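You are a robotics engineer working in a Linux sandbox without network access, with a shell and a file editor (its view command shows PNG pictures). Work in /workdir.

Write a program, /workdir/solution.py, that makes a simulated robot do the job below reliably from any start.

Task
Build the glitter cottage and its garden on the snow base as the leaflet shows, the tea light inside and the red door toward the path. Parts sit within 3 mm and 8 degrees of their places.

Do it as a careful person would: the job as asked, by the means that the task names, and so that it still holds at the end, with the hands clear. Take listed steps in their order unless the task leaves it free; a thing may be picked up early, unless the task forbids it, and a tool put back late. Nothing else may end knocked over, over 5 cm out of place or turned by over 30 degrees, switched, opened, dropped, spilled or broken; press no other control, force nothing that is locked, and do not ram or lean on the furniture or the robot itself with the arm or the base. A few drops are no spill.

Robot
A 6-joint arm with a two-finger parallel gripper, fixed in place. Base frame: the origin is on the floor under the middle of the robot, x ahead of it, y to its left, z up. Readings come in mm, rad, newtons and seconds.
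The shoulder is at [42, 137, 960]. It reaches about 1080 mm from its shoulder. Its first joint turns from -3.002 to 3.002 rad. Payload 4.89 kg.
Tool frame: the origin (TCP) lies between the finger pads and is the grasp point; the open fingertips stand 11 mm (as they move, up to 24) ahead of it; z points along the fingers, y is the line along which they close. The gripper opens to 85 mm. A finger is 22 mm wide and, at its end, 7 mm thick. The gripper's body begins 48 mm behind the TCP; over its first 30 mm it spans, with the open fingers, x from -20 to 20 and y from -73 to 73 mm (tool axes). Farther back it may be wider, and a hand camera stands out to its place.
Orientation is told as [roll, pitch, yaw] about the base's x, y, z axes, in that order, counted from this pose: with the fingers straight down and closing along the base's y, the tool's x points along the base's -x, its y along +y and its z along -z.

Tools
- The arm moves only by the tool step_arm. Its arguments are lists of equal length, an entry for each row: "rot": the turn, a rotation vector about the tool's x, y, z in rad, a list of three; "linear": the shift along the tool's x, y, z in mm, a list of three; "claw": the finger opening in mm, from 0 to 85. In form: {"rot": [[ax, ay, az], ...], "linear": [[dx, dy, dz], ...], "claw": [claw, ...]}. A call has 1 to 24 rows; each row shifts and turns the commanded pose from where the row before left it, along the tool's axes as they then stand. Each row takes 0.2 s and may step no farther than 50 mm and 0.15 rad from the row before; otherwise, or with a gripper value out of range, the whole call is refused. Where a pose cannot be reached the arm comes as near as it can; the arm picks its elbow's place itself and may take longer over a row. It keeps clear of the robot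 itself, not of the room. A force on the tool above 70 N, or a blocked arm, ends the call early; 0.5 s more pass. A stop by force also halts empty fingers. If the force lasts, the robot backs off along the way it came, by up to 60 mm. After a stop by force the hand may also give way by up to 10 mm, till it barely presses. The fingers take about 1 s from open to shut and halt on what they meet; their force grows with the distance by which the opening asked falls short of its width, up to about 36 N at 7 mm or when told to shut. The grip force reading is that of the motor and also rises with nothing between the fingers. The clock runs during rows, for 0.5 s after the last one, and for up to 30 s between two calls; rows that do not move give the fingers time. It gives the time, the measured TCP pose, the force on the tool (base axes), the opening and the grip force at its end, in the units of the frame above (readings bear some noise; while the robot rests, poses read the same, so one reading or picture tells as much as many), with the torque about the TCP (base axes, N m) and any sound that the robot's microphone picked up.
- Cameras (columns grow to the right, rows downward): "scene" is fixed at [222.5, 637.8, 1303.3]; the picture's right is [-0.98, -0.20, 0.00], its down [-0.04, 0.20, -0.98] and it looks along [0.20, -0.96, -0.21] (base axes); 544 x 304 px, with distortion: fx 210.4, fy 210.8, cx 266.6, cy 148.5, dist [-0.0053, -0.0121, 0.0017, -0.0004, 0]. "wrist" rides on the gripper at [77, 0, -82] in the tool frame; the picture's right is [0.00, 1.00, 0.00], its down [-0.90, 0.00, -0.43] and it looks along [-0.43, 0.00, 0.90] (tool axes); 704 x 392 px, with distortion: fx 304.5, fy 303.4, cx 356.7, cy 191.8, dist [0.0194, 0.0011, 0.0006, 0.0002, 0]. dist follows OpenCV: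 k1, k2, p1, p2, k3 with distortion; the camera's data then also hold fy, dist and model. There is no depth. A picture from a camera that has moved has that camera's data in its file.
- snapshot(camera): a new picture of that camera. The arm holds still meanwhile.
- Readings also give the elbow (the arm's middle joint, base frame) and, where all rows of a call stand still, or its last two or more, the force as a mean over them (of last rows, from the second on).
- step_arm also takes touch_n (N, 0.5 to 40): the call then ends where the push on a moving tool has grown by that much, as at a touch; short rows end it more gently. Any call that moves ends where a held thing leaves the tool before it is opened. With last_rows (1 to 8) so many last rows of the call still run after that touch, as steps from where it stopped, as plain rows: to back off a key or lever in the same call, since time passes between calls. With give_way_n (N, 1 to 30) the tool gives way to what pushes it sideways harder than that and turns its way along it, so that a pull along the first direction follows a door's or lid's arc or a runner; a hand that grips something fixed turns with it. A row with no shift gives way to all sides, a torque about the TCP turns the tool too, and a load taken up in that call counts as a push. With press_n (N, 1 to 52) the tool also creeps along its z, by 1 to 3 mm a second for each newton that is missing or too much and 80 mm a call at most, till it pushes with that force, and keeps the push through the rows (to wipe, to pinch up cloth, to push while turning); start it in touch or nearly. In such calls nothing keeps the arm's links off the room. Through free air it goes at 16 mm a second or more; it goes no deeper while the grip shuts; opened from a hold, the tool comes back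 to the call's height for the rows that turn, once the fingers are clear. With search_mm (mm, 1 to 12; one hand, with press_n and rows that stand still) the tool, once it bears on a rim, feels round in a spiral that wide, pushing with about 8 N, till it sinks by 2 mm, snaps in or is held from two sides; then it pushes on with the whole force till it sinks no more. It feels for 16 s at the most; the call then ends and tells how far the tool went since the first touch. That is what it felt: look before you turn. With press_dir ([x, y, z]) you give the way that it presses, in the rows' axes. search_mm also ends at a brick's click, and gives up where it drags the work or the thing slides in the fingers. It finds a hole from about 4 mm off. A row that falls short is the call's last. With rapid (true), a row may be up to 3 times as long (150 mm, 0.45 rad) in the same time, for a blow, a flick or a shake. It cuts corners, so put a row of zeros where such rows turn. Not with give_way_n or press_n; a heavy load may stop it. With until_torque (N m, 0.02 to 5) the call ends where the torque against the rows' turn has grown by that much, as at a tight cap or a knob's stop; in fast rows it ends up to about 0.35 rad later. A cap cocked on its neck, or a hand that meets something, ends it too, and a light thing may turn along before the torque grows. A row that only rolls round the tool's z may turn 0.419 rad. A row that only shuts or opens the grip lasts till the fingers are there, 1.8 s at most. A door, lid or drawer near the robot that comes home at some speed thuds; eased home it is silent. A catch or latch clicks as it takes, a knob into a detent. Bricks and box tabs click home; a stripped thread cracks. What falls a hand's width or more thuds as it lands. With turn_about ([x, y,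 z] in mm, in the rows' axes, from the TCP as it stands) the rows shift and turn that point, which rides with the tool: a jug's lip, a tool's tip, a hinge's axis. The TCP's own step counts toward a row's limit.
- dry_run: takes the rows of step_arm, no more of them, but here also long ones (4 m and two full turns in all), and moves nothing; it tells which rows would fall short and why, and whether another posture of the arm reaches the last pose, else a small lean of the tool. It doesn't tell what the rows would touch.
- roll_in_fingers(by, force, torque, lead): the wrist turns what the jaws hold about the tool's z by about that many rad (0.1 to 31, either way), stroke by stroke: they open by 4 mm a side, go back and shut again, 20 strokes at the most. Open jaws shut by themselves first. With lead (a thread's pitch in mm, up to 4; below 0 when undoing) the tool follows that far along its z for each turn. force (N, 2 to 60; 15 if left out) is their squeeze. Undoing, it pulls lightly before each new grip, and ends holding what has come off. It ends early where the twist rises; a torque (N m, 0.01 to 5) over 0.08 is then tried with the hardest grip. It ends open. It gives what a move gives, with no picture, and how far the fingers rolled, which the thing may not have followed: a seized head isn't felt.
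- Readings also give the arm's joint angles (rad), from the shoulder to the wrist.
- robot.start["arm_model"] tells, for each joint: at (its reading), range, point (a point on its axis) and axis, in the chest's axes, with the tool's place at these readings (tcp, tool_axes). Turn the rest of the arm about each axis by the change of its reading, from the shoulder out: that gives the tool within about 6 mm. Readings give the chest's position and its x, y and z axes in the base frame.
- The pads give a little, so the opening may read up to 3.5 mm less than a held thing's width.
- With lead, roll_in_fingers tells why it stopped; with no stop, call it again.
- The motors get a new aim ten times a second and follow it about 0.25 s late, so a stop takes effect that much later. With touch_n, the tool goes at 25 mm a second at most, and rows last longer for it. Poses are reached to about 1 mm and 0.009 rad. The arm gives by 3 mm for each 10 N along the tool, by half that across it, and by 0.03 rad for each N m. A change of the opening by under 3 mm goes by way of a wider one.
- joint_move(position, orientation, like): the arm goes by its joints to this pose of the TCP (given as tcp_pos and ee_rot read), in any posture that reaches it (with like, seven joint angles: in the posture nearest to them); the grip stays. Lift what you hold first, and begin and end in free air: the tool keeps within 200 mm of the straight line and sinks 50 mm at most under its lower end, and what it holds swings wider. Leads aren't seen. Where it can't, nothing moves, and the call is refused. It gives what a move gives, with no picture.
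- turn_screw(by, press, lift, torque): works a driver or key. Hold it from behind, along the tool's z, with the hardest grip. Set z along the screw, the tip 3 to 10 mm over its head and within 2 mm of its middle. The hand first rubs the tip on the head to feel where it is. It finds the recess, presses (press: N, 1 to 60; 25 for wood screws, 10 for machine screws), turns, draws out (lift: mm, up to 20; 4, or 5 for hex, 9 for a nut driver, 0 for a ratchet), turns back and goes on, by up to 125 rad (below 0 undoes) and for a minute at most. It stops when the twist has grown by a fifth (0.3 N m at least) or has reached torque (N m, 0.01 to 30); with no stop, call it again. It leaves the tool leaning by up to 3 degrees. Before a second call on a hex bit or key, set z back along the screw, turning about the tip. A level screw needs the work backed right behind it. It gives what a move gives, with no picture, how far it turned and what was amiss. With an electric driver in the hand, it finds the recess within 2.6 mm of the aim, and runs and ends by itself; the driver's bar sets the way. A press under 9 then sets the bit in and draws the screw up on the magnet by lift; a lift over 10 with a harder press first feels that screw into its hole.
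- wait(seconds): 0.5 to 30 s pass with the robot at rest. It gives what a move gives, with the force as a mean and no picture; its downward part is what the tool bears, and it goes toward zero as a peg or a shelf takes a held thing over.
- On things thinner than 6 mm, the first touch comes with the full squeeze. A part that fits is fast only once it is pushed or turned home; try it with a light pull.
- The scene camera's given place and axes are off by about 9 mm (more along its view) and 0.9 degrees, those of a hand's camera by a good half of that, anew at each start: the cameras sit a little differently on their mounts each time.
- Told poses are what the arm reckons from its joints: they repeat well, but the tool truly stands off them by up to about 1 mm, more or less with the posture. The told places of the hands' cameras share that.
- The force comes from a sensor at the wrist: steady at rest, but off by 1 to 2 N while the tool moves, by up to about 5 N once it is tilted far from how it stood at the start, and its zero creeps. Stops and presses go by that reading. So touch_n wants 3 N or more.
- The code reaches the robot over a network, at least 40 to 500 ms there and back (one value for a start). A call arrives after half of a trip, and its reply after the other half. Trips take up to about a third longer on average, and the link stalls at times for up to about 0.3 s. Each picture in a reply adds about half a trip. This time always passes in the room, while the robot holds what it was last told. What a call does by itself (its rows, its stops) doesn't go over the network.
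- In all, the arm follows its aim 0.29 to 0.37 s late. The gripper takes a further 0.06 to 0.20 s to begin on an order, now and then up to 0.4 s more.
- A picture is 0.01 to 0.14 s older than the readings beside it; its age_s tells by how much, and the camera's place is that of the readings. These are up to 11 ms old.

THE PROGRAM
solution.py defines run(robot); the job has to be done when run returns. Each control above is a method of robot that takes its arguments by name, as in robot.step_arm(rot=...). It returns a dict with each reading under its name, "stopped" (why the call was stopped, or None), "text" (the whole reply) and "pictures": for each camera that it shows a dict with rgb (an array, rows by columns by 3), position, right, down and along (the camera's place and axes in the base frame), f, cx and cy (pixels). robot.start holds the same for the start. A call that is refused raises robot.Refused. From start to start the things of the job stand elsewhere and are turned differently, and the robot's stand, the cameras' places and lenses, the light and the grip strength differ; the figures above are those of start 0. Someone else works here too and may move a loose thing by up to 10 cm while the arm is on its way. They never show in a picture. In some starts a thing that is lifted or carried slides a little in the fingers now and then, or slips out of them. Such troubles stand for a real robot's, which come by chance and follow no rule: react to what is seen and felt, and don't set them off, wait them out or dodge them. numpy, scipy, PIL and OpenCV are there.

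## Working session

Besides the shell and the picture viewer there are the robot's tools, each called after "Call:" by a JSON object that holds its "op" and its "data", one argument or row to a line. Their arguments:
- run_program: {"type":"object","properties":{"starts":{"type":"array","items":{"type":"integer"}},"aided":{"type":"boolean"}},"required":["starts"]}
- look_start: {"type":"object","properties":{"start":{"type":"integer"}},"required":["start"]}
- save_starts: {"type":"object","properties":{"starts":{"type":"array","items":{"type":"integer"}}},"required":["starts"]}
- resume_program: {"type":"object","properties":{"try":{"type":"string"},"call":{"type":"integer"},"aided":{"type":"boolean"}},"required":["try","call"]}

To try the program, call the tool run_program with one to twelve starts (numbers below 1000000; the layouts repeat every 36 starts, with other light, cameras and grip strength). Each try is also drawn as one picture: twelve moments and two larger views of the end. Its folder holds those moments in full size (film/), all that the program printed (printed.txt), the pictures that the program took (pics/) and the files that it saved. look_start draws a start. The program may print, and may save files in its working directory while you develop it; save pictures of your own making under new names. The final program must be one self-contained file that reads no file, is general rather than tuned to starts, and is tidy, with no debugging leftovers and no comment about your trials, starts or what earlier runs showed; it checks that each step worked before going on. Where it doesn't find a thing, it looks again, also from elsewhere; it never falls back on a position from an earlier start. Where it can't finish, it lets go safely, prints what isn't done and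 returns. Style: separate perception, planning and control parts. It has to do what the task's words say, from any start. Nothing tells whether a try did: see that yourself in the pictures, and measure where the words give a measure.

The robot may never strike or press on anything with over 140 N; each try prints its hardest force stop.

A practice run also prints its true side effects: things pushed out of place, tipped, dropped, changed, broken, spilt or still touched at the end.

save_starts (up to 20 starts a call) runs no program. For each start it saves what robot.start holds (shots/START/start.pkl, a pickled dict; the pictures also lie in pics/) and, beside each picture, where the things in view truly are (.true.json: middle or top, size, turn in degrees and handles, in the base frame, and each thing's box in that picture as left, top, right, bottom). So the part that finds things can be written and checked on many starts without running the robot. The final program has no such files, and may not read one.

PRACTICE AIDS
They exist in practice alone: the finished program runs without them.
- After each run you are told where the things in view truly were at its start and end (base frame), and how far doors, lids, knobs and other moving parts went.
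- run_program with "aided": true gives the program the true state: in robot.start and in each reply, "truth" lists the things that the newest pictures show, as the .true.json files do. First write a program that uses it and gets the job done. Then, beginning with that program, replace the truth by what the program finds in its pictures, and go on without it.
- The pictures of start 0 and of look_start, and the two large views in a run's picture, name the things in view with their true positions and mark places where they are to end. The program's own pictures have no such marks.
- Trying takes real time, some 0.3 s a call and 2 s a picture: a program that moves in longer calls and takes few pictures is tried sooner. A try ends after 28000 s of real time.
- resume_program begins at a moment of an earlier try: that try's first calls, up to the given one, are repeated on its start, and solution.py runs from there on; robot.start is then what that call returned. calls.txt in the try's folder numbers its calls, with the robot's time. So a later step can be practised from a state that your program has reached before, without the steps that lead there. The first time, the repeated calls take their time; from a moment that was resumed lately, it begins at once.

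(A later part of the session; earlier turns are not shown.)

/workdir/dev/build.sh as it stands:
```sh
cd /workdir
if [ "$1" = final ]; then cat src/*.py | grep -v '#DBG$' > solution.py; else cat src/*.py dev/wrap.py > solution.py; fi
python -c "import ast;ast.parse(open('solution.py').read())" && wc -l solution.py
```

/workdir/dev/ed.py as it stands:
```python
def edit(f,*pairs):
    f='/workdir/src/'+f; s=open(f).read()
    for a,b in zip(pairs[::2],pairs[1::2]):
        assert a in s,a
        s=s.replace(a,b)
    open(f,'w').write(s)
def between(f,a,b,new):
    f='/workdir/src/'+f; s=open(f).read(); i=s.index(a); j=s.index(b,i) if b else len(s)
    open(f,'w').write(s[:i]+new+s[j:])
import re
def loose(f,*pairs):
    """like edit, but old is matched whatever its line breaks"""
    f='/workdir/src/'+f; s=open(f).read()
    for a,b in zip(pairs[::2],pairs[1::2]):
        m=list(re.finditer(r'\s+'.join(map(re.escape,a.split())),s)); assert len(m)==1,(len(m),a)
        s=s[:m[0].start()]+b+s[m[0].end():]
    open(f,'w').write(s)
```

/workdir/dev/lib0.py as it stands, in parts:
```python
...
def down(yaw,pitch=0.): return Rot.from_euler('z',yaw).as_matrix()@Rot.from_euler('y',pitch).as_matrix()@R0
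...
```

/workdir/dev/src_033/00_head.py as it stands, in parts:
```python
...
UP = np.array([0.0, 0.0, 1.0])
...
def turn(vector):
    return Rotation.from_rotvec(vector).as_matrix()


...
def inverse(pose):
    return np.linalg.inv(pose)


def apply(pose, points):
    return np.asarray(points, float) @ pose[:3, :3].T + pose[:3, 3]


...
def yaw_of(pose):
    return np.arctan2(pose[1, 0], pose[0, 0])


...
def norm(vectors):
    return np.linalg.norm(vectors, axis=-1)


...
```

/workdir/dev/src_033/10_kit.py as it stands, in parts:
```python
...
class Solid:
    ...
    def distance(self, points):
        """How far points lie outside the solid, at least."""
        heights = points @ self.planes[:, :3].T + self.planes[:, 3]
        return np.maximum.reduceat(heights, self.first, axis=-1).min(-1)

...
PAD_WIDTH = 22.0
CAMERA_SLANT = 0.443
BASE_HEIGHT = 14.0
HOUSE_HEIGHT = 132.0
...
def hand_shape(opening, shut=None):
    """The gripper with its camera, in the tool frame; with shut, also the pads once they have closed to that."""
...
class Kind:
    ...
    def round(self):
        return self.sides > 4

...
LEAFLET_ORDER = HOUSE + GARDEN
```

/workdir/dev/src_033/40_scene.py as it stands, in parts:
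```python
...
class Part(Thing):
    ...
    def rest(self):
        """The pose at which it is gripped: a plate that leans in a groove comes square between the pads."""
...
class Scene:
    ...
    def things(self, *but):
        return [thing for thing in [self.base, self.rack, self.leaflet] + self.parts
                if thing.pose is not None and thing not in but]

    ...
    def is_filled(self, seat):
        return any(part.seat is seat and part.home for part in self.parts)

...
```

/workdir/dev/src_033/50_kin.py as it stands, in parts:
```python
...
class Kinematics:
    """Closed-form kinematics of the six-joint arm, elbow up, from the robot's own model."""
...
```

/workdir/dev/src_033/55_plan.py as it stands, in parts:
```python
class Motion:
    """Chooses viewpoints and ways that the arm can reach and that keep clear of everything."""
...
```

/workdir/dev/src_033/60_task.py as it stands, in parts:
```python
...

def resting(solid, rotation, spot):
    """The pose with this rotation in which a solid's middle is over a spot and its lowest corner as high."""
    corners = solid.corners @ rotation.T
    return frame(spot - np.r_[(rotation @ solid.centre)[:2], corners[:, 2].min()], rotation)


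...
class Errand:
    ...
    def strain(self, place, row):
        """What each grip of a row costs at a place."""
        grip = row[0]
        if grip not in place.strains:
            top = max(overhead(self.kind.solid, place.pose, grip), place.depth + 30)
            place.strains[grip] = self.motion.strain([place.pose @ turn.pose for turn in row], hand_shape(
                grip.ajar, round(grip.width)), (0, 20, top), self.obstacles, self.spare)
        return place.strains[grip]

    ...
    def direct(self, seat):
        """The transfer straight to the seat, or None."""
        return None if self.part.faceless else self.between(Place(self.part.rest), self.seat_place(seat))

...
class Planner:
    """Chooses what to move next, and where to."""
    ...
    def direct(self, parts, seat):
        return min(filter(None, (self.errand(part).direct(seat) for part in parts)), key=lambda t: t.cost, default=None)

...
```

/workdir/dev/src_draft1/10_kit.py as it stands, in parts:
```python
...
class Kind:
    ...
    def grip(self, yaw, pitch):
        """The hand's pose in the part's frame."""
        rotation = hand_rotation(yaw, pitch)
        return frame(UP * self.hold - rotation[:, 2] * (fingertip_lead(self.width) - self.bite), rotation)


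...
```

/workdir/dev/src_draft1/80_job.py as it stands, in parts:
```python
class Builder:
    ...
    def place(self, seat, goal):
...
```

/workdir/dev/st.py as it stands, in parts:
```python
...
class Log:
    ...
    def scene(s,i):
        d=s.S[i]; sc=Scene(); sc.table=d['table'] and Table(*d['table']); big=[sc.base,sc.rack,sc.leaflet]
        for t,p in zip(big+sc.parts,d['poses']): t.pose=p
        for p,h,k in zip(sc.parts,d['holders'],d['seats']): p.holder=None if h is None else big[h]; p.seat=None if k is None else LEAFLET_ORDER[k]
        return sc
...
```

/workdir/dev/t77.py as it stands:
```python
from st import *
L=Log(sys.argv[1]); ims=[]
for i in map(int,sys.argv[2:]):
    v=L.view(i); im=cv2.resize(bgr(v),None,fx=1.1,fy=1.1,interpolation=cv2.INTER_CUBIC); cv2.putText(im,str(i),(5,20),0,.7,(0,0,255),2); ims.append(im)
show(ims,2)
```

Call:
{"op": "run_program", "data": {
  "starts": [149,150,151,152,153,154,155,156]
}}

```text
start 149: the program ran to its end; ended at 920 s after 441 calls; force stops 0; side effects: none; picture: runs/033_start149/film.png
truly, at the start (base frame, mm): snow base middle [758.0, -150.0, 757.0], turned -85.0 degrees; door gable middle [763.0, 128.0, 805.0], turned -92.0 degrees; window gable middle [810.0, 126.0, 805.0], turned -92.0 degrees; side wall middle [678.0, 132.0, 784.0], turned -92.0 degrees; picket fence middle [589.0, 135.0, 773.0], turned -92.0 degrees; side wall middle [722.0, 130.0, 784.0], turned -92.0 degrees; picket fence middle [633.0, 134.0, 773.0], turned -92.0 degrees; snowy roof middle [788.0, -422.0, 785.0], turned -83.0 degrees; battery tea light middle [744.0, 12.0, 767.0], turned -44.0 degrees; green brush tree middle [611.0, -14.0, 783.0], turned 117.0 degrees; green brush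 tree middle [607.0, -267.0, 783.0], turned 71.0 degrees; cream brush tree middle [619.0, -91.0, 783.0], turned -90.0 degrees; toy snowman middle [609.0, -421.0, 777.0], turned -31.0 degrees; toy lantern post middle [579.0, -223.0, 782.0], turned -82.0 degrees; slotted drying rack middle [699.0, 131.0, 758.0], turned -92.0 degrees
truly, at the end (base frame, mm): snow base middle [758.0, -150.0, 757.0], turned -85.0 degrees; door gable middle [755.0, -150.0, 804.0], turned -85.0 degrees; side wall middle [783.0, -112.0, 793.0], turned 5.0 degrees; picket fence middle [696.0, -214.0, 772.0], turned -85.0 degrees; side wall middle [789.0, -182.0, 793.0], turned 6.0 degrees; picket fence middle [685.0, -98.0, 772.0], turned -84.0 degrees; snowy roof middle [786.0, -147.0, 847.0], turned 95.0 degrees; green brush tree middle [800.0, -61.0, 790.0], turned 73.0 degrees; green brush tree middle [816.0, -230.0, 790.0], turned 47.0 degrees; cream brush tree middle [729.0, -77.0, 790.0], turned -144.0 degrees; toy snowman middle [746.0, -231.0, 784.0], turned -82.0 degrees; toy lantern post middle [716.0, -124.0, 789.0], turned -57.0 degrees; cottage leaflet middle [959.0, -110.0, 883.0], turned -90.0 degrees; slotted drying rack middle [699.0, 131.0, 758.0], turned -92.0 degrees
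cpu 50

start 150: the program ran to its end; ended at 1407 s after 621 calls; force stops 0; side effects: none; picture: runs/033_start150/film.png
truly, at the start (base frame, mm): snow base middle [962.0, 77.0, 757.0], turned -89.0 degrees; door gable middle [968.0, 295.0, 805.0], turned -81.0 degrees; window gable middle [1016.0, 303.0, 805.0], turned -81.0 degrees; side wall middle [885.0, 281.0, 784.0], turned -81.0 degrees; picket fence middle [797.0, 266.0, 773.0], turned -81.0 degrees; side wall middle [928.0, 288.0, 784.0], turned -81.0 degrees; picket fence middle [841.0, 274.0, 773.0], turned -81.0 degrees; snowy roof middle [932.0, -124.0, 785.0], turned 55.0 degrees; battery tea light middle [801.0, -83.0, 767.0], turned 49.0 degrees; green brush tree middle [831.0, -14.0, 783.0], turned 36.0 degrees; green brush tree middle [834.0, -247.0, 783.0], turned 165.0 degrees; cream brush tree middle [910.0, -267.0, 783.0], turned 7.0 degrees; toy snowman middle [806.0, 116.0, 777.0], turned -36.0 degrees; toy lantern post middle [830.0, -201.0, 782.0], turned -115.0 degrees
truly, at the end (base frame, mm): snow base middle [919.0, 78.0, 757.0], turned -96.0 degrees; door gable middle [917.0, 78.0, 804.0], turned -96.0 degrees; side wall middle [951.0, 110.0, 793.0], turned 174.0 degrees; picket fence middle [858.0, 143.0, 772.0], turned 84.0 degrees; side wall middle [943.0, 40.0, 793.0], turned 174.0 degrees; picket fence middle [846.0, 28.0, 772.0], turned 84.0 degrees; snowy roof middle [947.0, 75.0, 847.0], turned 83.0 degrees; green brush tree middle [979.0, 158.0, 790.0], turned -11.0 degrees; green brush tree middle [959.0, -12.0, 790.0], turned -39.0 degrees; cream brush tree middle [906.0, 155.0, 790.0], turned 61.0 degrees; toy snowman middle [891.0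, 1.0, 784.0], turned -97.0 degrees; toy lantern post middle [883.0, 113.0, 789.0], turned -42.0 degrees; slotted drying rack middle [907.0, 284.0, 758.0], turned -81.0 degrees; cottage leaflet middle [1159.0, 90.0, 883.0], turned -90.0 degrees
cpu 116

start 151: the program ran to its end; ended at 882 s after 441 calls; force stops 0; side effects: none; picture: runs/033_start151/film.png
truly, at the start (base frame, mm): snow base middle [791.0, 45.0, 757.0], turned -90.0 degrees; door gable middle [819.0, 329.0, 805.0], turned -85.0 degrees; window gable middle [866.0, 334.0, 805.0], turned -85.0 degrees; side wall middle [734.0, 321.0, 784.0], turned -85.0 degrees; picket fence middle [646.0, 313.0, 773.0], turned -85.0 degrees; side wall middle [778.0, 325.0, 784.0], turned -85.0 degrees; picket fence middle [690.0, 317.0, 773.0], turned -85.0 degrees; snowy roof middle [797.0, -155.0, 785.0], turned 20.0 degrees; battery tea light middle [667.0, 180.0, 767.0], turned 76.0 degrees; green brush tree middle [927.0, -176.0, 783.0], turned 28.0 degrees; green brush tree middle [652.0, -238.0, 783.0], turned 128.0 degrees; cream brush tree middle [645.0, -41.0, 783.0], turned -144.0 degrees; toy snowman middle [643.0, 119.0, 777.0], turned -137.0 degrees; toy lantern post middle [638.0, -155.0, 782.0], turned -72.0 degrees
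truly, at the end (base frame, mm): snow base middle [791.0, 45.0, 757.0], turned -90.0 degrees; door gable middle [788.0, 45.0, 804.0], turned -90.0 degrees; window gable middle [849.0, 45.0, 804.0], turned -90.0 degrees; side wall middle [819.0, 80.0, 793.0], turned -180.0 degrees; picket fence middle [723.0, -12.0, 772.0], turned 90.0 degrees; side wall middle [818.0, 10.0, 793.0], turned 0.0 degrees; picket fence middle [723.0, 104.0, 772.0], turned -90.0 degrees; snowy roof middle [819.0, 45.0, 847.0], turned 90.0 degrees; green brush tree middle [840.0, -40.0, 790.0], turned -152.0 degrees; green brush tree middle [841.0, 131.0, 790.0], turned 127.0 degrees; cream brush tree middle [769.0, 120.0, 790.0], turned 156.0 degrees; toy snowman middle [771.0, -35.0, 784.0], turned -89.0 degrees; toy lantern post middle [751.0, 76.0, 789.0], turned -53.0 degrees; cottage leaflet middle [1009.0, 90.0, 883.0], turned -90.0 degrees; slotted drying rack middle [755.0, 323.0, 758.0], turned -85.0 degrees
cpu 52

start 152: the program ran to its end; ended at 1200 s after 561 calls; force stops 0; side effects: none; picture: runs/033_start152/film.png
truly, at the start (base frame, mm): snow base middle [892.0, 62.0, 757.0], turned -172.0 degrees; door gable middle [962.0, 285.0, 805.0], turned -98.0 degrees; window gable middle [1009.0, 278.0, 805.0], turned -98.0 degrees; side wall middle [878.0, 297.0, 784.0], turned -98.0 degrees; picket fence middle [790.0, 309.0, 773.0], turned -98.0 degrees; side wall middle [921.0, 290.0, 784.0], turned -98.0 degrees; picket fence middle [833.0, 303.0, 773.0], turned -98.0 degrees; snowy roof middle [1014.0, -272.0, 785.0], turned -13.0 degrees; battery tea light middle [883.0, -269.0, 767.0], turned 141.0 degrees; green brush tree middle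 [840.0, -141.0, 783.0], turned -22.0 degrees; green brush tree middle [870.0, -88.0, 783.0], turned 106.0 degrees; cream brush tree middle [810.0, -206.0, 783.0], turned -40.0 degrees; toy snowman middle [893.0, -150.0, 777.0], turned 124.0 degrees; toy lantern post middle [945.0, -173.0, 782.0], turned -95.0 degrees
truly, at the end (base frame, mm): snow base middle [873.0, 70.0, 757.0], turned -172.0 degrees; door gable middle [872.0, 73.0, 804.0], turned -172.0 degrees; side wall middle [911.0, 48.0, 793.0], turned -82.0 degrees; picket fence middle [921.0, 146.0, 772.0], turned 8.0 degrees; side wall middle [842.0, 38.0, 793.0], turned -82.0 degrees; picket fence middle [806.0, 130.0, 772.0], turned 8.0 degrees; snowy roof middle [876.0, 43.0, 847.0], turned 8.0 degrees; green brush tree middle [795.0, 9.0, 790.0], turned -37.0 degrees; green brush tree middle [964.0, 33.0, 790.0], turned 34.0 degrees; cream brush tree middle [944.0, 103.0, 790.0], turned -172.0 degrees; toy snowman middle [791.0, 79.0, 784.0], turned -172.0 degrees; toy lantern post middle [897.0, 114.0, 789.0], turned -167.0 degrees; cottage leaflet middle [1159.0, 40.0, 883.0], turned -90.0 degrees; slotted drying rack middle [900.0, 294.0, 758.0], turned -98.0 degrees
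cpu 92

start 153: the program ran to its end; ended at 1124 s after 674 calls; force stops 0; side effects: none; picture: runs/033_start153/film.png
truly, at the start (base frame, mm): snow base middle [896.0, 78.0, 757.0], turned -94.0 degrees; door gable middle [926.0, 286.0, 805.0], turned -94.0 degrees; window gable middle [974.0, 283.0, 805.0], turned -94.0 degrees; side wall middle [842.0, 292.0, 784.0], turned -94.0 degrees; picket fence middle [753.0, 298.0, 773.0], turned -94.0 degrees; side wall middle [886.0, 289.0, 784.0], turned -94.0 degrees; picket fence middle [797.0, 295.0, 773.0], turned -94.0 degrees; snowy roof middle [1012.0, -278.0, 785.0], turned -18.0 degrees; battery tea light middle [947.0, -172.0, 767.0], turned 35.0 degrees; green brush tree middle [744.0, 163.0, 783.0], turned -132.0 degrees; green brush tree middle [764.0, -95.0, 783.0], turned -159.0 degrees; cream brush tree middle [721.0, 36.0, 783.0], turned -108.0 degrees; toy snowman middle [857.0, -211.0, 777.0], turned 73.0 degrees; toy lantern post middle [763.0, -233.0, 782.0], turned -118.0 degrees
truly, at the end (base frame, mm): snow base middle [896.0, 79.0, 757.0], turned -94.0 degrees; door gable middle [893.0, 79.0, 804.0], turned -94.0 degrees; side wall middle [927.0, 112.0, 793.0], turned -5.0 degrees; picket fence middle [833.0, 141.0, 772.0], turned 85.0 degrees; side wall middle [922.0, 42.0, 793.0], turned -4.0 degrees; picket fence middle [824.0, 26.0, 772.0], turned -95.0 degrees; snowy roof middle [924.0, 77.0, 847.0], turned 86.0 degrees; green brush tree middle [953.0, 159.0, 790.0], turned 93.0 degrees; green brush tree middle [940.0, -10.0, 790.0], turned -63.0 degrees; cream brush tree middle [880.0, 155.0, 790.0], turned 178.0 degrees; toy snowman middle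 [870.0, 0.0, 784.0], turned -93.0 degrees; toy lantern post middle [858.0, 111.0, 789.0], turned -43.0 degrees; cottage leaflet middle [1115.0, 19.0, 883.0], turned -90.0 degrees; slotted drying rack middle [862.0, 290.0, 758.0], turned -95.0 degrees
cpu 57

start 154: the program ran to its end; ended at 827 s after 442 calls; force stops 0; side effects: none; picture: runs/033_start154/film.png
truly, at the start (base frame, mm): snow base middle [473.0, -665.0, 757.0], turned -138.0 degrees; door gable middle [627.0, -539.0, 805.0], turned -130.0 degrees; window gable middle [664.0, -570.0, 805.0], turned -130.0 degrees; side wall middle [562.0, -485.0, 784.0], turned -130.0 degrees; picket fence middle [494.0, -428.0, 773.0], turned -130.0 degrees; side wall middle [596.0, -513.0, 784.0], turned -130.0 degrees; picket fence middle [528.0, -456.0, 773.0], turned -130.0 degrees; snowy roof middle [268.0, -884.0, 785.0], turned -80.0 degrees; battery tea light middle [275.0, -714.0, 767.0], turned -129.0 degrees; green brush tree middle [377.0, -803.0, 783.0], turned 140.0 degrees; green brush tree middle [410.0, -515.0, 783.0], turned 95.0 degrees; cream brush tree middle [144.0, -766.0, 783.0], turned 46.0 degrees; toy snowman middle [141.0, -837.0, 777.0], turned -117.0 degrees; toy lantern post middle [205.0, -705.0, 782.0], turned -108.0 degrees
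truly, at the end (base frame, mm): snow base middle [473.0, -664.0, 757.0], turned -138.0 degrees; door gable middle [471.0, -662.0, 804.0], turned -138.0 degrees; side wall middle [518.0, -662.0, 793.0], turned -48.0 degrees; picket fence middle [471.0, -575.0, 772.0], turned -138.0 degrees; side wall middle [466.0, -709.0, 793.0], turned -48.0 degrees; picket fence middle [385.0, -653.0, 772.0], turned -138.0 degrees; snowy roof middle [492.0, -686.0, 847.0], turned -138.0 degrees; green brush tree middle [444.0, -759.0, 790.0], turned -108.0 degrees; green brush tree middle [570.0, -645.0, 790.0], turned 18.0 degrees; cream brush tree middle [515.0, -598.0, 790.0], turned 48.0 degrees; toy snowman middle [400.0, -703.0, 784.0], turned -138.0 degrees; toy lantern post middle [469.0, -614.0, 789.0], turned -77.0 degrees; slotted drying rack middle [578.0, -498.0, 758.0], turned -130.0 degrees; cottage leaflet middle [614.0, -819.0, 883.0], turned -135.0 degrees
cpu 51

start 155: the program ran to its end; ended at 801 s after 453 calls; force stops 0; side effects: none; picture: runs/033_start155/film.png
truly, at the start (base frame, mm): snow base middle [797.0, -4.0, 757.0], turned -86.0 degrees; door gable middle [820.0, 226.0, 805.0], turned -84.0 degrees; window gable middle [867.0, 231.0, 805.0], turned -84.0 degrees; side wall middle [735.0, 216.0, 784.0], turned -84.0 degrees; picket fence middle [647.0, 207.0, 773.0], turned -84.0 degrees; side wall middle [779.0, 221.0, 784.0], turned -84.0 degrees; picket fence middle [691.0, 212.0, 773.0], turned -84.0 degrees; snowy roof middle [787.0, -290.0, 785.0], turned 69.0 degrees; battery tea light middle [667.0, 102.0, 767.0], turned 107.0 degrees; green brush tree middle [691.0, -348.0, 783.0], turned -53.0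 degrees; green brush tree middle [660.0, -58.0, 783.0], turned -144.0 degrees; cream brush tree middle [640.0, -196.0, 783.0], turned 124.0 degrees; toy snowman middle [719.0, -180.0, 777.0], turned -96.0 degrees; toy lantern post middle [699.0, -274.0, 782.0], turned -83.0 degrees
truly, at the end (base frame, mm): snow base middle [797.0, -3.0, 757.0], turned -86.0 degrees; door gable middle [794.0, -4.0, 804.0], turned -86.0 degrees; side wall middle [823.0, 34.0, 793.0], turned 4.0 degrees; picket fence middle [733.0, -66.0, 772.0], turned -86.0 degrees; side wall middle [827.0, -36.0, 793.0], turned 4.0 degrees; picket fence middle [725.0, 50.0, 772.0], turned -86.0 degrees; snowy roof middle [824.0, -2.0, 847.0], turned 94.0 degrees; green brush tree middle [853.0, -85.0, 790.0], turned 141.0 degrees; green brush tree middle [841.0, 85.0, 790.0], turned 139.0 degrees; cream brush tree middle [770.0, 71.0, 790.0], turned 77.0 degrees; toy snowman middle [782.0, -85.0, 784.0], turned -87.0 degrees; toy lantern post middle [755.0, 24.0, 789.0], turned -58.0 degrees; cottage leaflet middle [1009.0, -10.0, 883.0], turned -90.0 degrees; slotted drying rack middle [756.0, 219.0, 758.0], turned -83.0 degrees
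cpu 47

start 156: the program ran to its end; ended at 1109 s after 495 calls; force stops 0; side effects: none; picture: runs/033_start156/film.png
truly, at the start (base frame, mm): snow base middle [862.0, 112.0, 757.0], turned -6.0 degrees; door gable middle [938.0, 301.0, 805.0], turned -91.0 degrees; window gable middle [986.0, 301.0, 805.0], turned -91.0 degrees; side wall middle [853.0, 303.0, 784.0], turned -91.0 degrees; picket fence middle [764.0, 304.0, 773.0], turned -91.0 degrees; side wall middle [897.0, 302.0, 784.0], turned -91.0 degrees; picket fence middle [808.0, 303.0, 773.0], turned -91.0 degrees; snowy roof middle [1012.0, -189.0, 785.0], turned -157.0 degrees; battery tea light middle [838.0, -90.0, 767.0], turned 147.0 degrees; green brush tree middle [941.0, -62.0, 783.0], turned -17.0 degrees; green brush tree middle [801.0, -200.0, 783.0], turned -154.0 degrees; cream brush tree middle [868.0, -30.0, 783.0], turned -60.0 degrees; toy snowman middle [854.0, -186.0, 777.0], turned 165.0 degrees; toy lantern post middle [761.0, -154.0, 782.0], turned -106.0 degrees
truly, at the end (base frame, mm): snow base middle [864.0, 112.0, 757.0], turned -6.0 degrees; window gable middle [870.0, 170.0, 804.0], turned 174.0 degrees; side wall middle [832.0, 144.0, 793.0], turned 84.0 degrees; picket fence middle [799.0, 50.0, 772.0], turned -6.0 degrees; side wall middle [902.0, 137.0, 793.0], turned 84.0 degrees; picket fence middle [915.0, 38.0, 772.0], turned -6.0 degrees; snowy roof middle [867.0, 141.0, 847.0], turned -6.0 degrees; green brush tree middle [785.0, 171.0, 790.0], turned -22.0 degrees; green brush tree middle [954.0, 154.0, 790.0], turned -70.0 degrees; cream brush tree middle [787.0, 98.0, 790.0], turned -46.0 degrees; toy snowman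 middle [942.0, 84.0, 784.0], turned -6.0 degrees; toy lantern post middle [830.0, 75.0, 789.0], turned 39.0 degrees; slotted drying rack middle [874.0, 302.0, 758.0], turned -91.0 degrees; cottage leaflet middle [1110.0, 106.0, 883.0], turned -90.0 degrees
cpu 67
```

```bash
cd /workdir; for s in 149 150 151 152 153 154 155 156; do echo "== $s"; grep -E "TROUBLE|SLID|BUG|plan slide" runs/033_start$s/notes.txt | cut -c1-140; echo "jams $(grep -c JAM runs/033_start$s/notes.txt)"; grep -v cpu runs/033_start$s/printed.txt | tail -3| cut -c1-200; done
```

```text
== 149
jams 0
== 150
[43]   plan slide snow base (-0.70 -43.99 0.12 | -0 0 -122)
[91]   plan slide rack (-14.61 -3.40 0.09 | 0 -0 -436)
[183]   plan slide rack (12.96 9.59 -1.00 | 5 -4 430)
[340] TROUBLE the green tree did not come up as it should 
[372] TROUBLE the green tree did not come up as it should 
[399] TROUBLE the green tree is not where it was 
jams 3
== 151
jams 1
== 152
[27]   plan slide snow base (21.47 -12.81 0.04 | 0 0 -0)
[91]   plan slide rack (0.00 0.00 0.00 | 0 0 -140)
[129]   plan slide rack (0.94 0.19 -0.82 | 2 -3 131)
[380] TROUBLE the cream tree slipped out of the fingers 
[511]   SLID [0.01 0.03 3.   0.57 3.13 0.2 ]
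jams 1
== 153
[245] TROUBLE the window gable does not go into its place 
jams 11
== 154
jams 0
== 155
jams 0
== 156
[51]   plan slide rack (-11.11 -27.87 -0.01 | 0 0 -0)
[73] TROUBLE something on the table has moved 
[138]   plan slide rack (11.03 28.62 0.89 | -2 -4 -6)
jams 2
```

```bash
cd /workdir; awk -F'[][]' '$2>=326 && $2<=425' runs/033_start150/notes.txt | grep -v "hunted\|loose\|shows\|rack \[" | cut -c1-140 | head -70; echo; awk -F'[][]' '$2>=45 && $2<=300' runs/033_start153/notes.txt | grep -v "rim\|settled\|JAM\|odd\|refit snow" | cut -c1-130 | grep -v '!!' | head -90
```

```text
[327]   refit snow base (-0.39 0.09 -0.36 | -0 2 1) 0.97 315.67
[327]   refit green tree (-0.17 0.36 0.03 | 1 10 -1) 0.66 66.65
[327]   seated (-0.17 0.36 0.03 | 1 10 -1)
[327] == green tree 721.80
[327]   plan green tree 3.21 30.00 25 seat
[330]   refit green tree (-1.35 5.15 -0.03 | 0 -1 -0) 0.45 58.59
[330]   odd 0.00
[331]    settled 0 [-0.01  0.19]
[333]   refit green tree (-0.08 -0.00 -0.01 | 0 -0 0) 0.30 126.31
[334]   gripped 26.10 18.70 [-1.38  0.25  1.28] (-0.51 -0.13 -0.70 | -3 -1 -1)
[335]   held [ 0.39  0.16  0.67  5.59  1.   -1.63] 0.10 45.21
[337]   held [ 0.71 -0.2   0.7   3.9   1.11 -0.89] 0.10 46.69
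[340] TROUBLE the green tree did not come up as it should 
[349] base [1.0, 1.0, 1.0, 0.99] [920.24  79.17 762.95]
[349] leaflet [1063.04   90.03  751.71] (np.float64(0.6893203733702059), np.float64(102901.38390225862))
[349]   seed green tree [ 834.49 -246.02  783.18]
[357]   fallen green tree [ 835.13 -246.58  783.22] 0.54 1.05
[357]   plan green tree 3.14 30.00 25 seat
[359]   refit green tree (-5.53 0.48 -0.26 | -1 -0 -0) 0.39 57.89
[359]   odd 0.00
[363]    settled 3 [ 0.01 -0.06]
[365]   refit green tree (1.27 -0.02 -0.43 | -0 -0 -0) 0.31 121.42
[366]   gripped 26.10 17.90 [-1.78  0.38  1.47] (0.43 0.66 -1.30 | -4 -3 1)
[367]   held [-1.19  0.03  1.18 -5.63  1.89  1.26] 0.19 41.89
[369]   held [-0.25 -0.76  1.35 -2.31  2.94  0.93] 0.20 44.08
[372] TROUBLE the green tree did not come up as it should 
[381] base [1.0, 1.0, 1.0, 1.0] [920.2   78.73 764.01]
[381] leaflet [1063.04   89.62  752.35] (np.float64(0.6941483901638785), np.float64(93892.58327258826))
[381]   seed green tree [ 835.36 -246.93  783.  ]
[389]   fallen green tree [ 835.46 -246.47  783.45] 0.46 1.07
[389]   plan green tree 3.18 30.00 25 seat
[391]   refit green tree (-6.22 4.53 0.05 | 0 -0 0) 0.37 57.58
[391]   odd 0.00
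[395]    settled 3 [0.3  0.24]
[397]   refit green tree (2.18 -1.78 -0.30 | -1 0 0) 0.28 119.97
[399] TROUBLE the green tree is not where it was 
[408] base [1.0, 1.0, 1.0, 0.99] [920.2   79.22 763.76]
[408] leaflet [1062.91   90.25  752.52] (np.float64(0.6908299799474382), np.float64(90810.31237642269))
[408]   seed green tree [ 835.72 -246.73  782.92]
[416]   fallen green tree [ 835.46 -246.76  783.35] 0.53 1.08
[416]   plan green tree 3.74 30.00 25 seat
[419]   refit green tree (0.49 -0.15 -0.27 | -1 0 0) 0.59 66.41
[419]   odd 0.00
[420]    settled 0 [0.19 0.25]
[422]   refit green tree (0.13 -0.32 -0.39 | -2 1 0) 0.58 135.18
[423]   gripped 25.20 20.20 [-1.47 -0.47  1.54] (0.15 0.08 -1.11 | -1 -4 2)
[424]   held [-0.14  0.34  1.06 -6.3  -5.89  2.85] 0.63 56.76

[53]   kept 0.95 82.46 slid 0.94 -0.15 0.23
[53]   held [ 0.76  0.32 -0.29 -4.04  9.86  0.49] 0.94 82.83
[55]   entry [0. 0.] 4.28 [ 0.13 -0.21  0.54] 0
[56]   down -0.02 [ 0.08 -0.02  2.72]
[59]   refit tea light (0.23 0.37 -0.51 | 5 -1 -0) 0.96 55.14
[59]   seated (0.23 0.37 -0.51 | 5 -1 -0)
[59] == window gable 130.80
[59]   plan window gable 2.21 40.00 3 seat
[61]   refit rack (0.35 -5.52 -0.54 | -3 -0 -1) 0.56 101.95
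[61]   refit window gable (0.24 0.43 -0.39 | -3 0 3) 0.89 138.14
[64]   refit window gable (4.36 -0.04 0.39 | -0 0 -1) 0.77 317.15
[65]   gripped 3.10 26.50 [ 0.59 -0.96  1.42] (-3.50 -0.01 2.75 | 2 -0 -1)
[66]   held [  2.92   0.45  -2.55  -1.87 -10.6    6.43] 0.85 82.89
[68]   held [  2.78   0.62  -2.63  -0.46 -13.01   4.49] 0.83 114.09
[68]   refit rack (-0.03 -0.73 0.35 | -5 -1 1) 0.94 134.85
[70]   held [ 3.16  0.38 -3.06 -3.7  15.13  9.71] 0.95 113.20
[72]   held [ 5.03  0.46 -3.03 -7.9   9.9  10.59] 0.96 112.97
[84]   held [ 3.55  0.52 -2.88 -3.41  2.72  7.19] 0.94 112.57
[86]   entry [0. 0.] 10.88 [-0.85 -0.48  6.74] 0
[88]   held [ 4.33  0.5  -2.81 -4.3   1.98  8.31] 0.92 113.23
[95]   held [ 3.44  0.48 -2.93 -3.94  5.65  8.05] 0.94 113.29
[97]   entry [0.3 0. ] 10.47 [-0.35 -0.47  5.54] -1.00
[99]   held [ 4.5   0.46 -3.04 -5.18 11.51  9.7 ] 0.93 111.83
[117]   held [ 3.48  0.51 -3.11 -5.39 14.57  8.24] 0.92 113.36
[123]   entry [0.9 0. ] 10.64 [-0.85 -0.71  4.98] -1.00
[125]   held [  3.82   0.57  -2.56  -2.7  -12.14   6.  ] 0.95 113.87
[135]   held [ 3.61  0.49 -2.99 -4.92  9.83  8.32] 0.94 113.37
[138]   entry [0.3 0. ] 10.60 [-0.38 -0.67  4.91] -1.00
[140]   held [ 4.16  0.55 -2.69 -3.97 -3.61  6.98] 0.95 113.14
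[150]   held [ 3.56  0.34 -3.25 -9.16 18.56 13.43] 0.88 121.84
[154]   entry [0.3 0.4] 10.39 [-0.66 -2.09  5.88] -1.00
[156]   held [ 4.95  0.43 -2.94 -7.05  9.97 11.12] 0.94 111.99
[164]   held [ 2.86  0.51 -2.91 -2.36  1.58  7.07] 0.96 114.02
[178]   entry [ 0.3 -0.4] 9.46 [-0.54 -0.72  3.34] -1.00
[180]   held [ 3.23  0.51 -2.74 -2.16 -4.69  6.8 ] 0.95 113.26
[183]   held [ 3.56  0.46 -3.12 -5.01 16.03  9.11] 0.94 113.36
[186]   entry [1.5 0. ] 10.35 [-0.11 -0.35  3.76] -1.00
[188]   held [ 3.86  0.4  -3.31 -7.29 24.34 11.29] 0.95 111.26
[198]   held [ 4.19  0.33 -3.18 -8.36 19.69 13.16] 0.93 132.45
[208]   entry [-0.6  0. ] 10.15 [-0.53 -0.75  3.79] -1.00
[210]   held [ 4.01  0.44 -3.31 -8.02 22.19 10.98] 0.94 114.02
[220]   held [ 3.59  0.47 -3.11 -5.12 14.47  8.96] 0.94 113.46
[228]   entry [2.1 0. ] 9.91 [-0.3  -0.17  3.99] -1.00
[230]   held [ 3.91  0.44 -3.08 -5.16 15.22  9.81] 0.93 113.49
[233]   held [ 3.15  0.5  -2.72 -1.96 -6.82  6.86] 0.73 113.22
[238]   entry [0.6 0.8] 9.87 [-1.33 -0.34  5.89] -1.00
[240]   held [ 3.05  0.47 -2.76 -1.95 -5.14  7.47] 0.87 85.63
[243]   entry [ 0.6 -0.8] 9.48 [-0.06 -0.35  5.41] -1.00
[245] TROUBLE the window gable does not go into its place 
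[245]   plan window gable 0.64 40.57 3 [970.72 282.37 756.98]
[247]   refit rack (-0.05 -0.49 0.25 | -3 -0 1) 0.97 103.40
[247]   held [ 3.65  0.61 -2.74 -2.41 -8.21  5.9 ] 0.93 112.86
[249]   rail 0.89
[252]   refit rack (0.06 0.24 -0.34 | -0 1 0) 0.94 141.90
[252]   held [ 4.19  0.59 -1.96 -3.35  4.29  6.65] 0.94 113.49
[258]   refit rack (-0.07 0.03 0.27 | -0 0 -0) 0.95 146.69
[258]   held [ 3.91  0.53 -1.85 -1.51 -2.27  6.86] 0.79 112.95
[260]   entry [0. 0.] 7.91 [-0.29 -0.19  0.18] 0
[261]   down -0.19 [-0.27  0.56  2.77]
[264]   refit rack (-0.04 -0.60 0.02 | -2 -0 -2) 0.81 104.45
[264]   refit window gable (-4.53 -0.99 0.15 | -24 -1 -7) 0.48 100.61
[264]   seated (-4.49 -0.98 -2.09 | -15 -46 -8)
[264]   plan window gable 2.20 40.00 3 seat
[266]   refit rack (-0.44 0.17 -0.09 | -0 -0 0) 0.84 129.49
[266]   refit window gable (1.12 0.66 0.35 | -44 -0 5) 0.74 120.44
[269]   refit window gable (-0.27 0.27 -0.18 | 0 1 4) 0.71 290.06
[270]   gripped 3.10 27.00 [ 0.83 -0.73  1.27] (-0.51 -0.43 -0.33 | -0 1 -8)
[271]   held [  0.19   0.45   0.56  -2.63 -10.1    4.45] 0.84 89.12
[273]   held [  0.28   0.4    0.2   -2.63 -11.47   6.24] 0.98 120.37
[273]   refit rack (0.46 -0.19 0.03 | 1 1 3) 0.93 131.54
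[275]   held [  0.28   0.35   0.08  -4.26 -10.55   6.59] 0.98 137.76
[277]   held [  0.32   0.39   0.09  -4.52 -10.91   6.61] 0.92 137.77
[285]   held [ 1.36  0.41 -0.15 -4.4  19.51  7.37] 0.94 137.49
[299]   entry [0. 0.] 7.20 [0.05 0.54 0.48] 0
[300]   down 0.24 [-0.68  0.01  4.51]
```

```bash
cd /workdir/dev; cat t72.py; export OMP_NUM_THREADS=1; timeout 100 python t77.py 033_start150 330 333 335 419
```

```text
from st import *
L=Log(sys.argv[1]); ims=[]
for i in map(int,sys.argv[2:]):
    v=L.view(i); sc=L.scene(i); h=L.held(i,sc)
    im=overlay(globals(),v,[(h[0].at(v.hand@h[2]),sc.things(h[0]))] if h else [],k=2)[200:784,480:950].copy(); cv2.putText(im,str(i),(5,20),0,.7,(0,0,255),2); ims.append(im)
cv2.imwrite('/workdir/view/a.png',cv2.resize(sheet(ims,4),None,fx=.8,fy=.8,interpolation=cv2.INTER_AREA))
```

View /workdir/view/a.png

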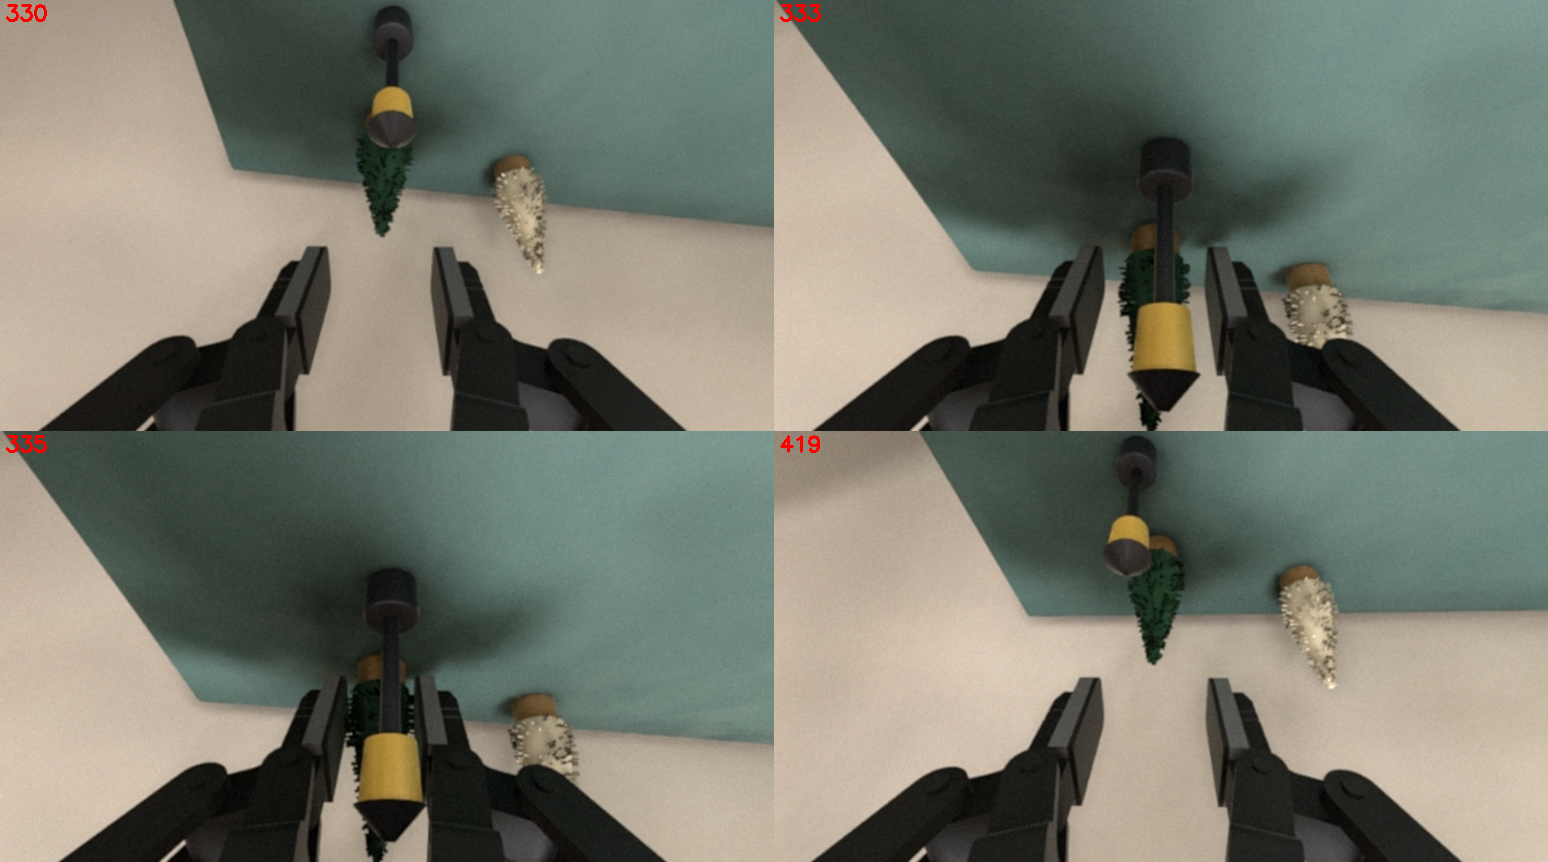

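```bash
cd /workdir/dev; cat > e.py <<'E'
from ed import *
edit('10_kit.py','CAMERA_SLANT = 0.443\n','CAMERA_PLACE = np.array([77.0, 0.0, -82.0])\nCAMERA_SLANT = 0.443\n')
loose('60_task.py',
'''place.strains[grip] = self.motion.strain([place.pose @ turn.pose for turn in row], hand_shape(
                grip.ajar, round(grip.width)), (0, 20, top), self.obstacles, self.spare)''',
'''hands, shape = place.pose @ np.array([each.pose for each in row]), hand_shape(grip.ajar, round(grip.width))
            costs = self.motion.strain(hands, shape, (0, 20, top), self.obstacles, self.spare)
            if self.kind.round and not place.depth and np.isfinite(costs).any():
                costs += 1.5 * blindness(hands, apply(place.pose, 10 * UP), self.obstacles)
            place.strains[grip] = costs''',
'''def resting(solid, rotation, spot):''',
'''def blindness(hands, point, things):
    """For poses of the hand: over what share of the way down to each a part hides a point from the hand's camera."""
    eyes = (hands[:, :3, :3] @ CAMERA_PLACE + hands[:, :3, 3])[:, None] + np.outer((0, 25, 50), UP)
    lines = point + np.linspace(0.1, 0.9, 16)[:, None, None, None] * (eyes - point)
    gaps = [thing.solid.distance(apply(inverse(thing.pose), lines)).min(0) for thing in things
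            if isinstance(thing, Part) and norm(thing.centre - point) < thing.solid.radius + 100]
    return (np.min(gaps, axis=0) < 5).mean(1) if gaps else 0.0


def resting(solid, rotation, spot):''')
E
python e.py; cat > t92.py <<'E'
from st import *
import time,re,glob
real=blindness
for run in sys.argv[1:]:
    L=Log(run); K=Kinematics(L.R.start)
    for line in open(L.R.dir+'/notes.txt'):
        m=re.match(r'\[(\d+)\] == (.*) [\d.]+$',line)
        if not m or m[2] not in('tea light','green tree','cream tree','lantern','snowman'): continue
        i=max(k for k in L.S if k<=int(m[1])+1); i=min([k for k in L.S if k>int(m[1])]); sc=L.scene(i)
        for p in sc.parts: p.nose_seen=True
        seat=[s for s in LEAFLET_ORDER if not sc.is_filled(s)][0]
        parts=[p for p in sc.parts if p.kind is seat.kind and not p.seat and p.pose is not None]; out=[]
        for f in (lambda *a:0.,real):
            globals()['blindness']=f
            t=time.process_time(); tr=Planner(Motion(K,sc)).direct(parts,seat); t=time.process_time()-t
            if tr:
                h=tr.part.rest@tr.grip.pose; b=real(h[None],apply(tr.part.rest,10*UP),sc.things(tr.part))
                out.append("c%.2f p%.0f y%.0f b%.2f %.1fs"%(tr.cost,np.degrees(np.arccos(-h[2,2])),np.degrees(yaw_of(h)),np.max(b),t))
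            else: out.append('none')
        if out[0].rsplit(' ',1)[0]!=out[1].rsplit(' ',1)[0]: print(run[-3:],m[1],m[2],out)
E
export OMP_NUM_THREADS=1; timeout 400 python t92.py 033_start1{49,50,51,52} > /tmp/a.log 2>&1 & timeout 400 python t92.py 033_start1{53,54,55,56} 032_start14{1,2,3}; wait; cat /tmp/a.log
```

```text
Traceback (most recent call last):
  File "/workdir/dev/t92.py", line 9, in <module>
    i=max(k for k in L.S if k<=int(m[1])+1); i=min([k for k in L.S if k>int(m[1])]); sc=L.scene(i)
ValueError: max() iterable argument is emptyTraceback (most recent call last):
  File "/workdir/dev/t92.py", line 9, in <module>
    i=max(k for k in L.S if k<=int(m[1])+1); i=min([k for k in L.S if k>int(m[1])]); sc=L.scene(i)
ValueError: max() iterable argument is empty
```

```bash
cd /workdir/dev; sed -i 's/i=max(k for k in L.S if k<=int(m\[1\])+1); //' t92.py; export OMP_NUM_THREADS=1; timeout 400 python t92.py 033_start1{49,50,51,52} > /tmp/a.log 2>&1 & timeout 400 python t92.py 033_start1{53,54,55,56} 032_start14{1,2,3}; wait; cat /tmp/a.log
```

```text
(no output)
```

```bash
cd /workdir/dev; grep -n "==" ../runs/033_start150/notes.txt | head -4 | cat -A | cut -c1-80; sed -i 's/if out\[0\].rsplit(.*: print/if 1: print/' t92.py; export OMP_NUM_THREADS=1; timeout 400 python t92.py 033_start150; cat common.py | head -30
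```

```text
1:[0] == tea light 0.00$
66:[91] == window gable 232.50$
120:[150] == door gable 353.80$
149:[183] == side wall 416.10$
150 0 tea light ['none', 'none']
150 289 green tree ['c2.44 p30 y131 b0.00 0.9s', 'c2.44 p30 y131 b0.00 0.2s']
150 327 green tree ['c4.71 p30 y100 b1.00 0.1s', 'c4.71 p30 y100 b1.00 0.1s']
150 450 cream tree ['c5.09 p30 y90 b0.00 0.7s', 'c5.09 p30 y90 b0.00 0.1s']
150 491 lantern ['c2.00 p20 y100 b0.00 0.9s', 'c2.00 p20 y100 b0.00 0.1s']
150 520 snowman ['c3.16 p20 y130 b0.00 1.7s', 'c3.16 p20 y130 b0.00 0.8s']
import pickle,sys,glob,json,time,os
def load(*names):
    g=sys._getframe(1).f_globals
    for f in sorted(glob.glob('/workdir/src/*.py')):
        if not names or any(os.path.basename(f).startswith(n) for n in names): exec(compile(open(f).read(),f,'exec'),g)
import numpy as np,cv2
np.set_printoptions(precision=2,suppress=True,linewidth=170)
def sheet(ims,n=3):
    ims=list(ims)
    while len(ims)%n: ims=ims+[ims[0]*0]
    return np.vstack([np.hstack(ims[i:i+n]) for i in range(0,len(ims),n)])
def things(s):
    T={}
    for cam in ['scene','wrist']:
        for t in json.load(open(f'/workdir/shots/{s}/pics/000_{cam}.true.json'))['things']:
            T[(t['name'],tuple(t['centre']))]=t
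    return list(T.values())
def truth_things(g,T):
    """list of (name, solid, pose) from truth"""
    out=[]
    for t in T:
        n=t['name']; x,y,z=t['centre']; yaw=np.radians(t['yaw']); f=t['foot_top_z'][0]
        S=g.setdefault('_S',{}) 
        if not S: S.update({'snow base':g['base_shape'](),'door gable':g['gable_shape'](g['block']((-11,11),(-3.5,-1.4),(10,50),'red',False)),'window gable':g['gable_shape'](g['window'](11,40)),'side wall':g['wall_shape'](),'picket fence':g['fence_shape'](),'snowy roof':g['roof_shape'](),'battery tea light':g['light_shape'](),'green brush tree':g['tree_shape']('fir'),'cream brush tree':g['tree_shape']('straw'),'toy snowman':g['snowman_shape'](),'toy lantern post':g['lantern_shape'](),'slotted drying rack':g['rack_shape']()})
        if n in S: out.append((n,S[n],g['upright'](x,y,764 if n=='snow base' else f,yaw)))
    return out
def render(g,v,TT,step=2):
    ys,xs=np.mgrid[0:v.size[1]:step,0:v.size[0]:step]; r=v.rays(np.c_[xs.ravel(),ys.ravel()].astype(float))
    d=np.full(len(r),np.inf); lab=np.full(len(r),'',dtype='U24')
    for n,s,p in TT:
```

```bash
cd /workdir/dev; cat > e.py <<'E'
from ed import *
edit('60_task.py','return (np.min(gaps, axis=0) < 5).mean(1) if gaps else 0.0','return np.clip(0.6 - np.min(gaps, axis=0) / 10, 0, 1).mean(1) if gaps else 0.0',
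'over what share of the way down to each a part hides a point from the hand\'s camera.','how much, from 0 to 1, parts hide a point from its camera on the way down.',
'costs += 1.5 * blindness','costs += 3 * blindness')
E
python e.py; sed -i "s/globals()\['blindness'\]=f/sys.modules['st'].blindness=f/; s/if 1: print/if out[0].split()[1:3]!=out[1].split()[1:3]: print/" t92.py; export OMP_NUM_THREADS=1; timeout 400 python t92.py 033_start1{49,50,51,52} 032_start14{4,5,6,7} > /tmp/a.log 2>&1 & timeout 400 python t92.py 033_start1{53,54,55,56} 032_start14{1,2,3,8}; wait; cat /tmp/a.log
```

```text
155 267 green tree ['c1.90 p20 y90 b0.09 0.1s', 'c2.08 p20 y100 b0.00 0.1s']
150 327 green tree ['c3.21 p30 y100 b0.52 0.1s', 'c4.75 p30 y90 b0.50 0.1s']
151 193 green tree ['c1.97 p20 y100 b0.02 0.4s', 'c1.99 p20 y90 b0.00 0.3s']
146 210 green tree ['c2.09 p20 y80 b0.20 0.6s', 'c2.15 p20 y70 b0.00 0.6s']
```

```bash
cd /workdir; cp dev/src_033/*.py src/; sh dev/build.sh final; grep -nE "note\(|DBG|_tb|truth|open\(|pickle|blindness" solution.py; grep -n "print(" solution.py; grep -nE "^\s*#|  # " solution.py | grep -v "====" | cut -c1-150; tail -22 solution.py; cp solution.py dev/final_034.py
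```

```text
3172 solution.py
3163:            print(f"Stopped: {reason}.")
3165:            print(f"Not done: the {seat.kind.name} is not in its place.")
3168:            print("Not done: the rack is not back where it stood.")
19:# Geometry
161:# Shapes of the kit and of the hand
429:# The parts, their grips and their seats
432:# How far a gripped part may sit off its place between the pads: along and around the tool's axes.
507:    sides: int = 36     # in how many turns about the part's z each grip can be taken
508:    alike: int = 36     # in how many turns the part looks the same
509:    bristly: bool = False   # its outline is too rough to measure slides by
534:# A gable fits edgewise in the hand only between its foot and the tip of a horn, where the pads must not slant.
571:# One finger goes into an empty socket, the other over the edge.
598:# Perception: pictures
601:# Each colour: log(green / red), log(green / blue), the spread of these, and the range of
602:# log brightness against the table's.
720:# Perception: fitting shapes to pictures
814:# By how much a shadow may darken both sides of an edge, and how much such an edge counts.
834:    # The step between the two sides, weighed by the noise in each channel, is steepest on the edge.
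952:# Perception: the table
1024:# Perception: finding things
1294:# Perception: what is where
1297:# How far a thing may be off its known pose: along and around the axes of a pivot.
1315:    tried_grips: list = field(default_factory=list)     # since it was last lifted
1457:        self.doubted = {}       # for the kinds of part that have been missed: where
1458:        self.sway = 0.0         # how far the gables' tips lean along the ridge
1771:# Planning
1844:    FLAT_GAIN = 4.0     # the heights of the table, the base and the rack are so much surer than other places
1848:        self.brush = 0.0    # by how much the hand's generous shape may overlap light things, when there is no other way
2015:    alike: int = 1          # in how many turns about its own z the part may be put here
2016:    depth: float = 0.0      # how far it goes down in guides
2019:    after: "Place" = None   # where it tips to when let go
2417:# Control
2715:    # Where to aim, beside the place that the pictures give, when a part has met the rim of its seat.
2716:    # Along a slot, aims count away from the end that has touched; the roof's count from the gables' tips.
2911:                grasp.readings.clear()      # the earlier pictures may have misled
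2914:                break       # the part hangs lower than it seems, and drags its holder
2975:# The job
2978:# By how much the hand's generous shape may overlap light things.
2985:    PATIENCE = 30   # what may be spent on one seat: a move costs 1, a trouble 1 more, and an impasse 5 more
2993:        self.hemmed = None      # a loose part for whose sake seated ones have been taken off
3146:            except Exception as trouble:    # also where a fit or a plan broke down: the answer is to look again

    def finish(self):
        """Sets down what is still held, and takes the hand away."""
        for step in (self.put_down, self.handling.set_down, self.cell.stand_clear):
            if self.calibrated and (self.cell.grasp or step == self.cell.stand_clear):
                    step()

    def run(self):
        reason = self.build()
        self.finish()
        if reason:
            print(f"Stopped: {reason}.")
        for seat in self.open_seats:
            print(f"Not done: the {seat.kind.name} is not in its place.")
        rack = self.scene.rack
        if rack in self.homes and rack.pose is not None and gap_between(rack.pose, self.homes[rack])[0] > 30:
            print("Not done: the rack is not back where it stood.")


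def run(robot):
    Job(robot).run()
```

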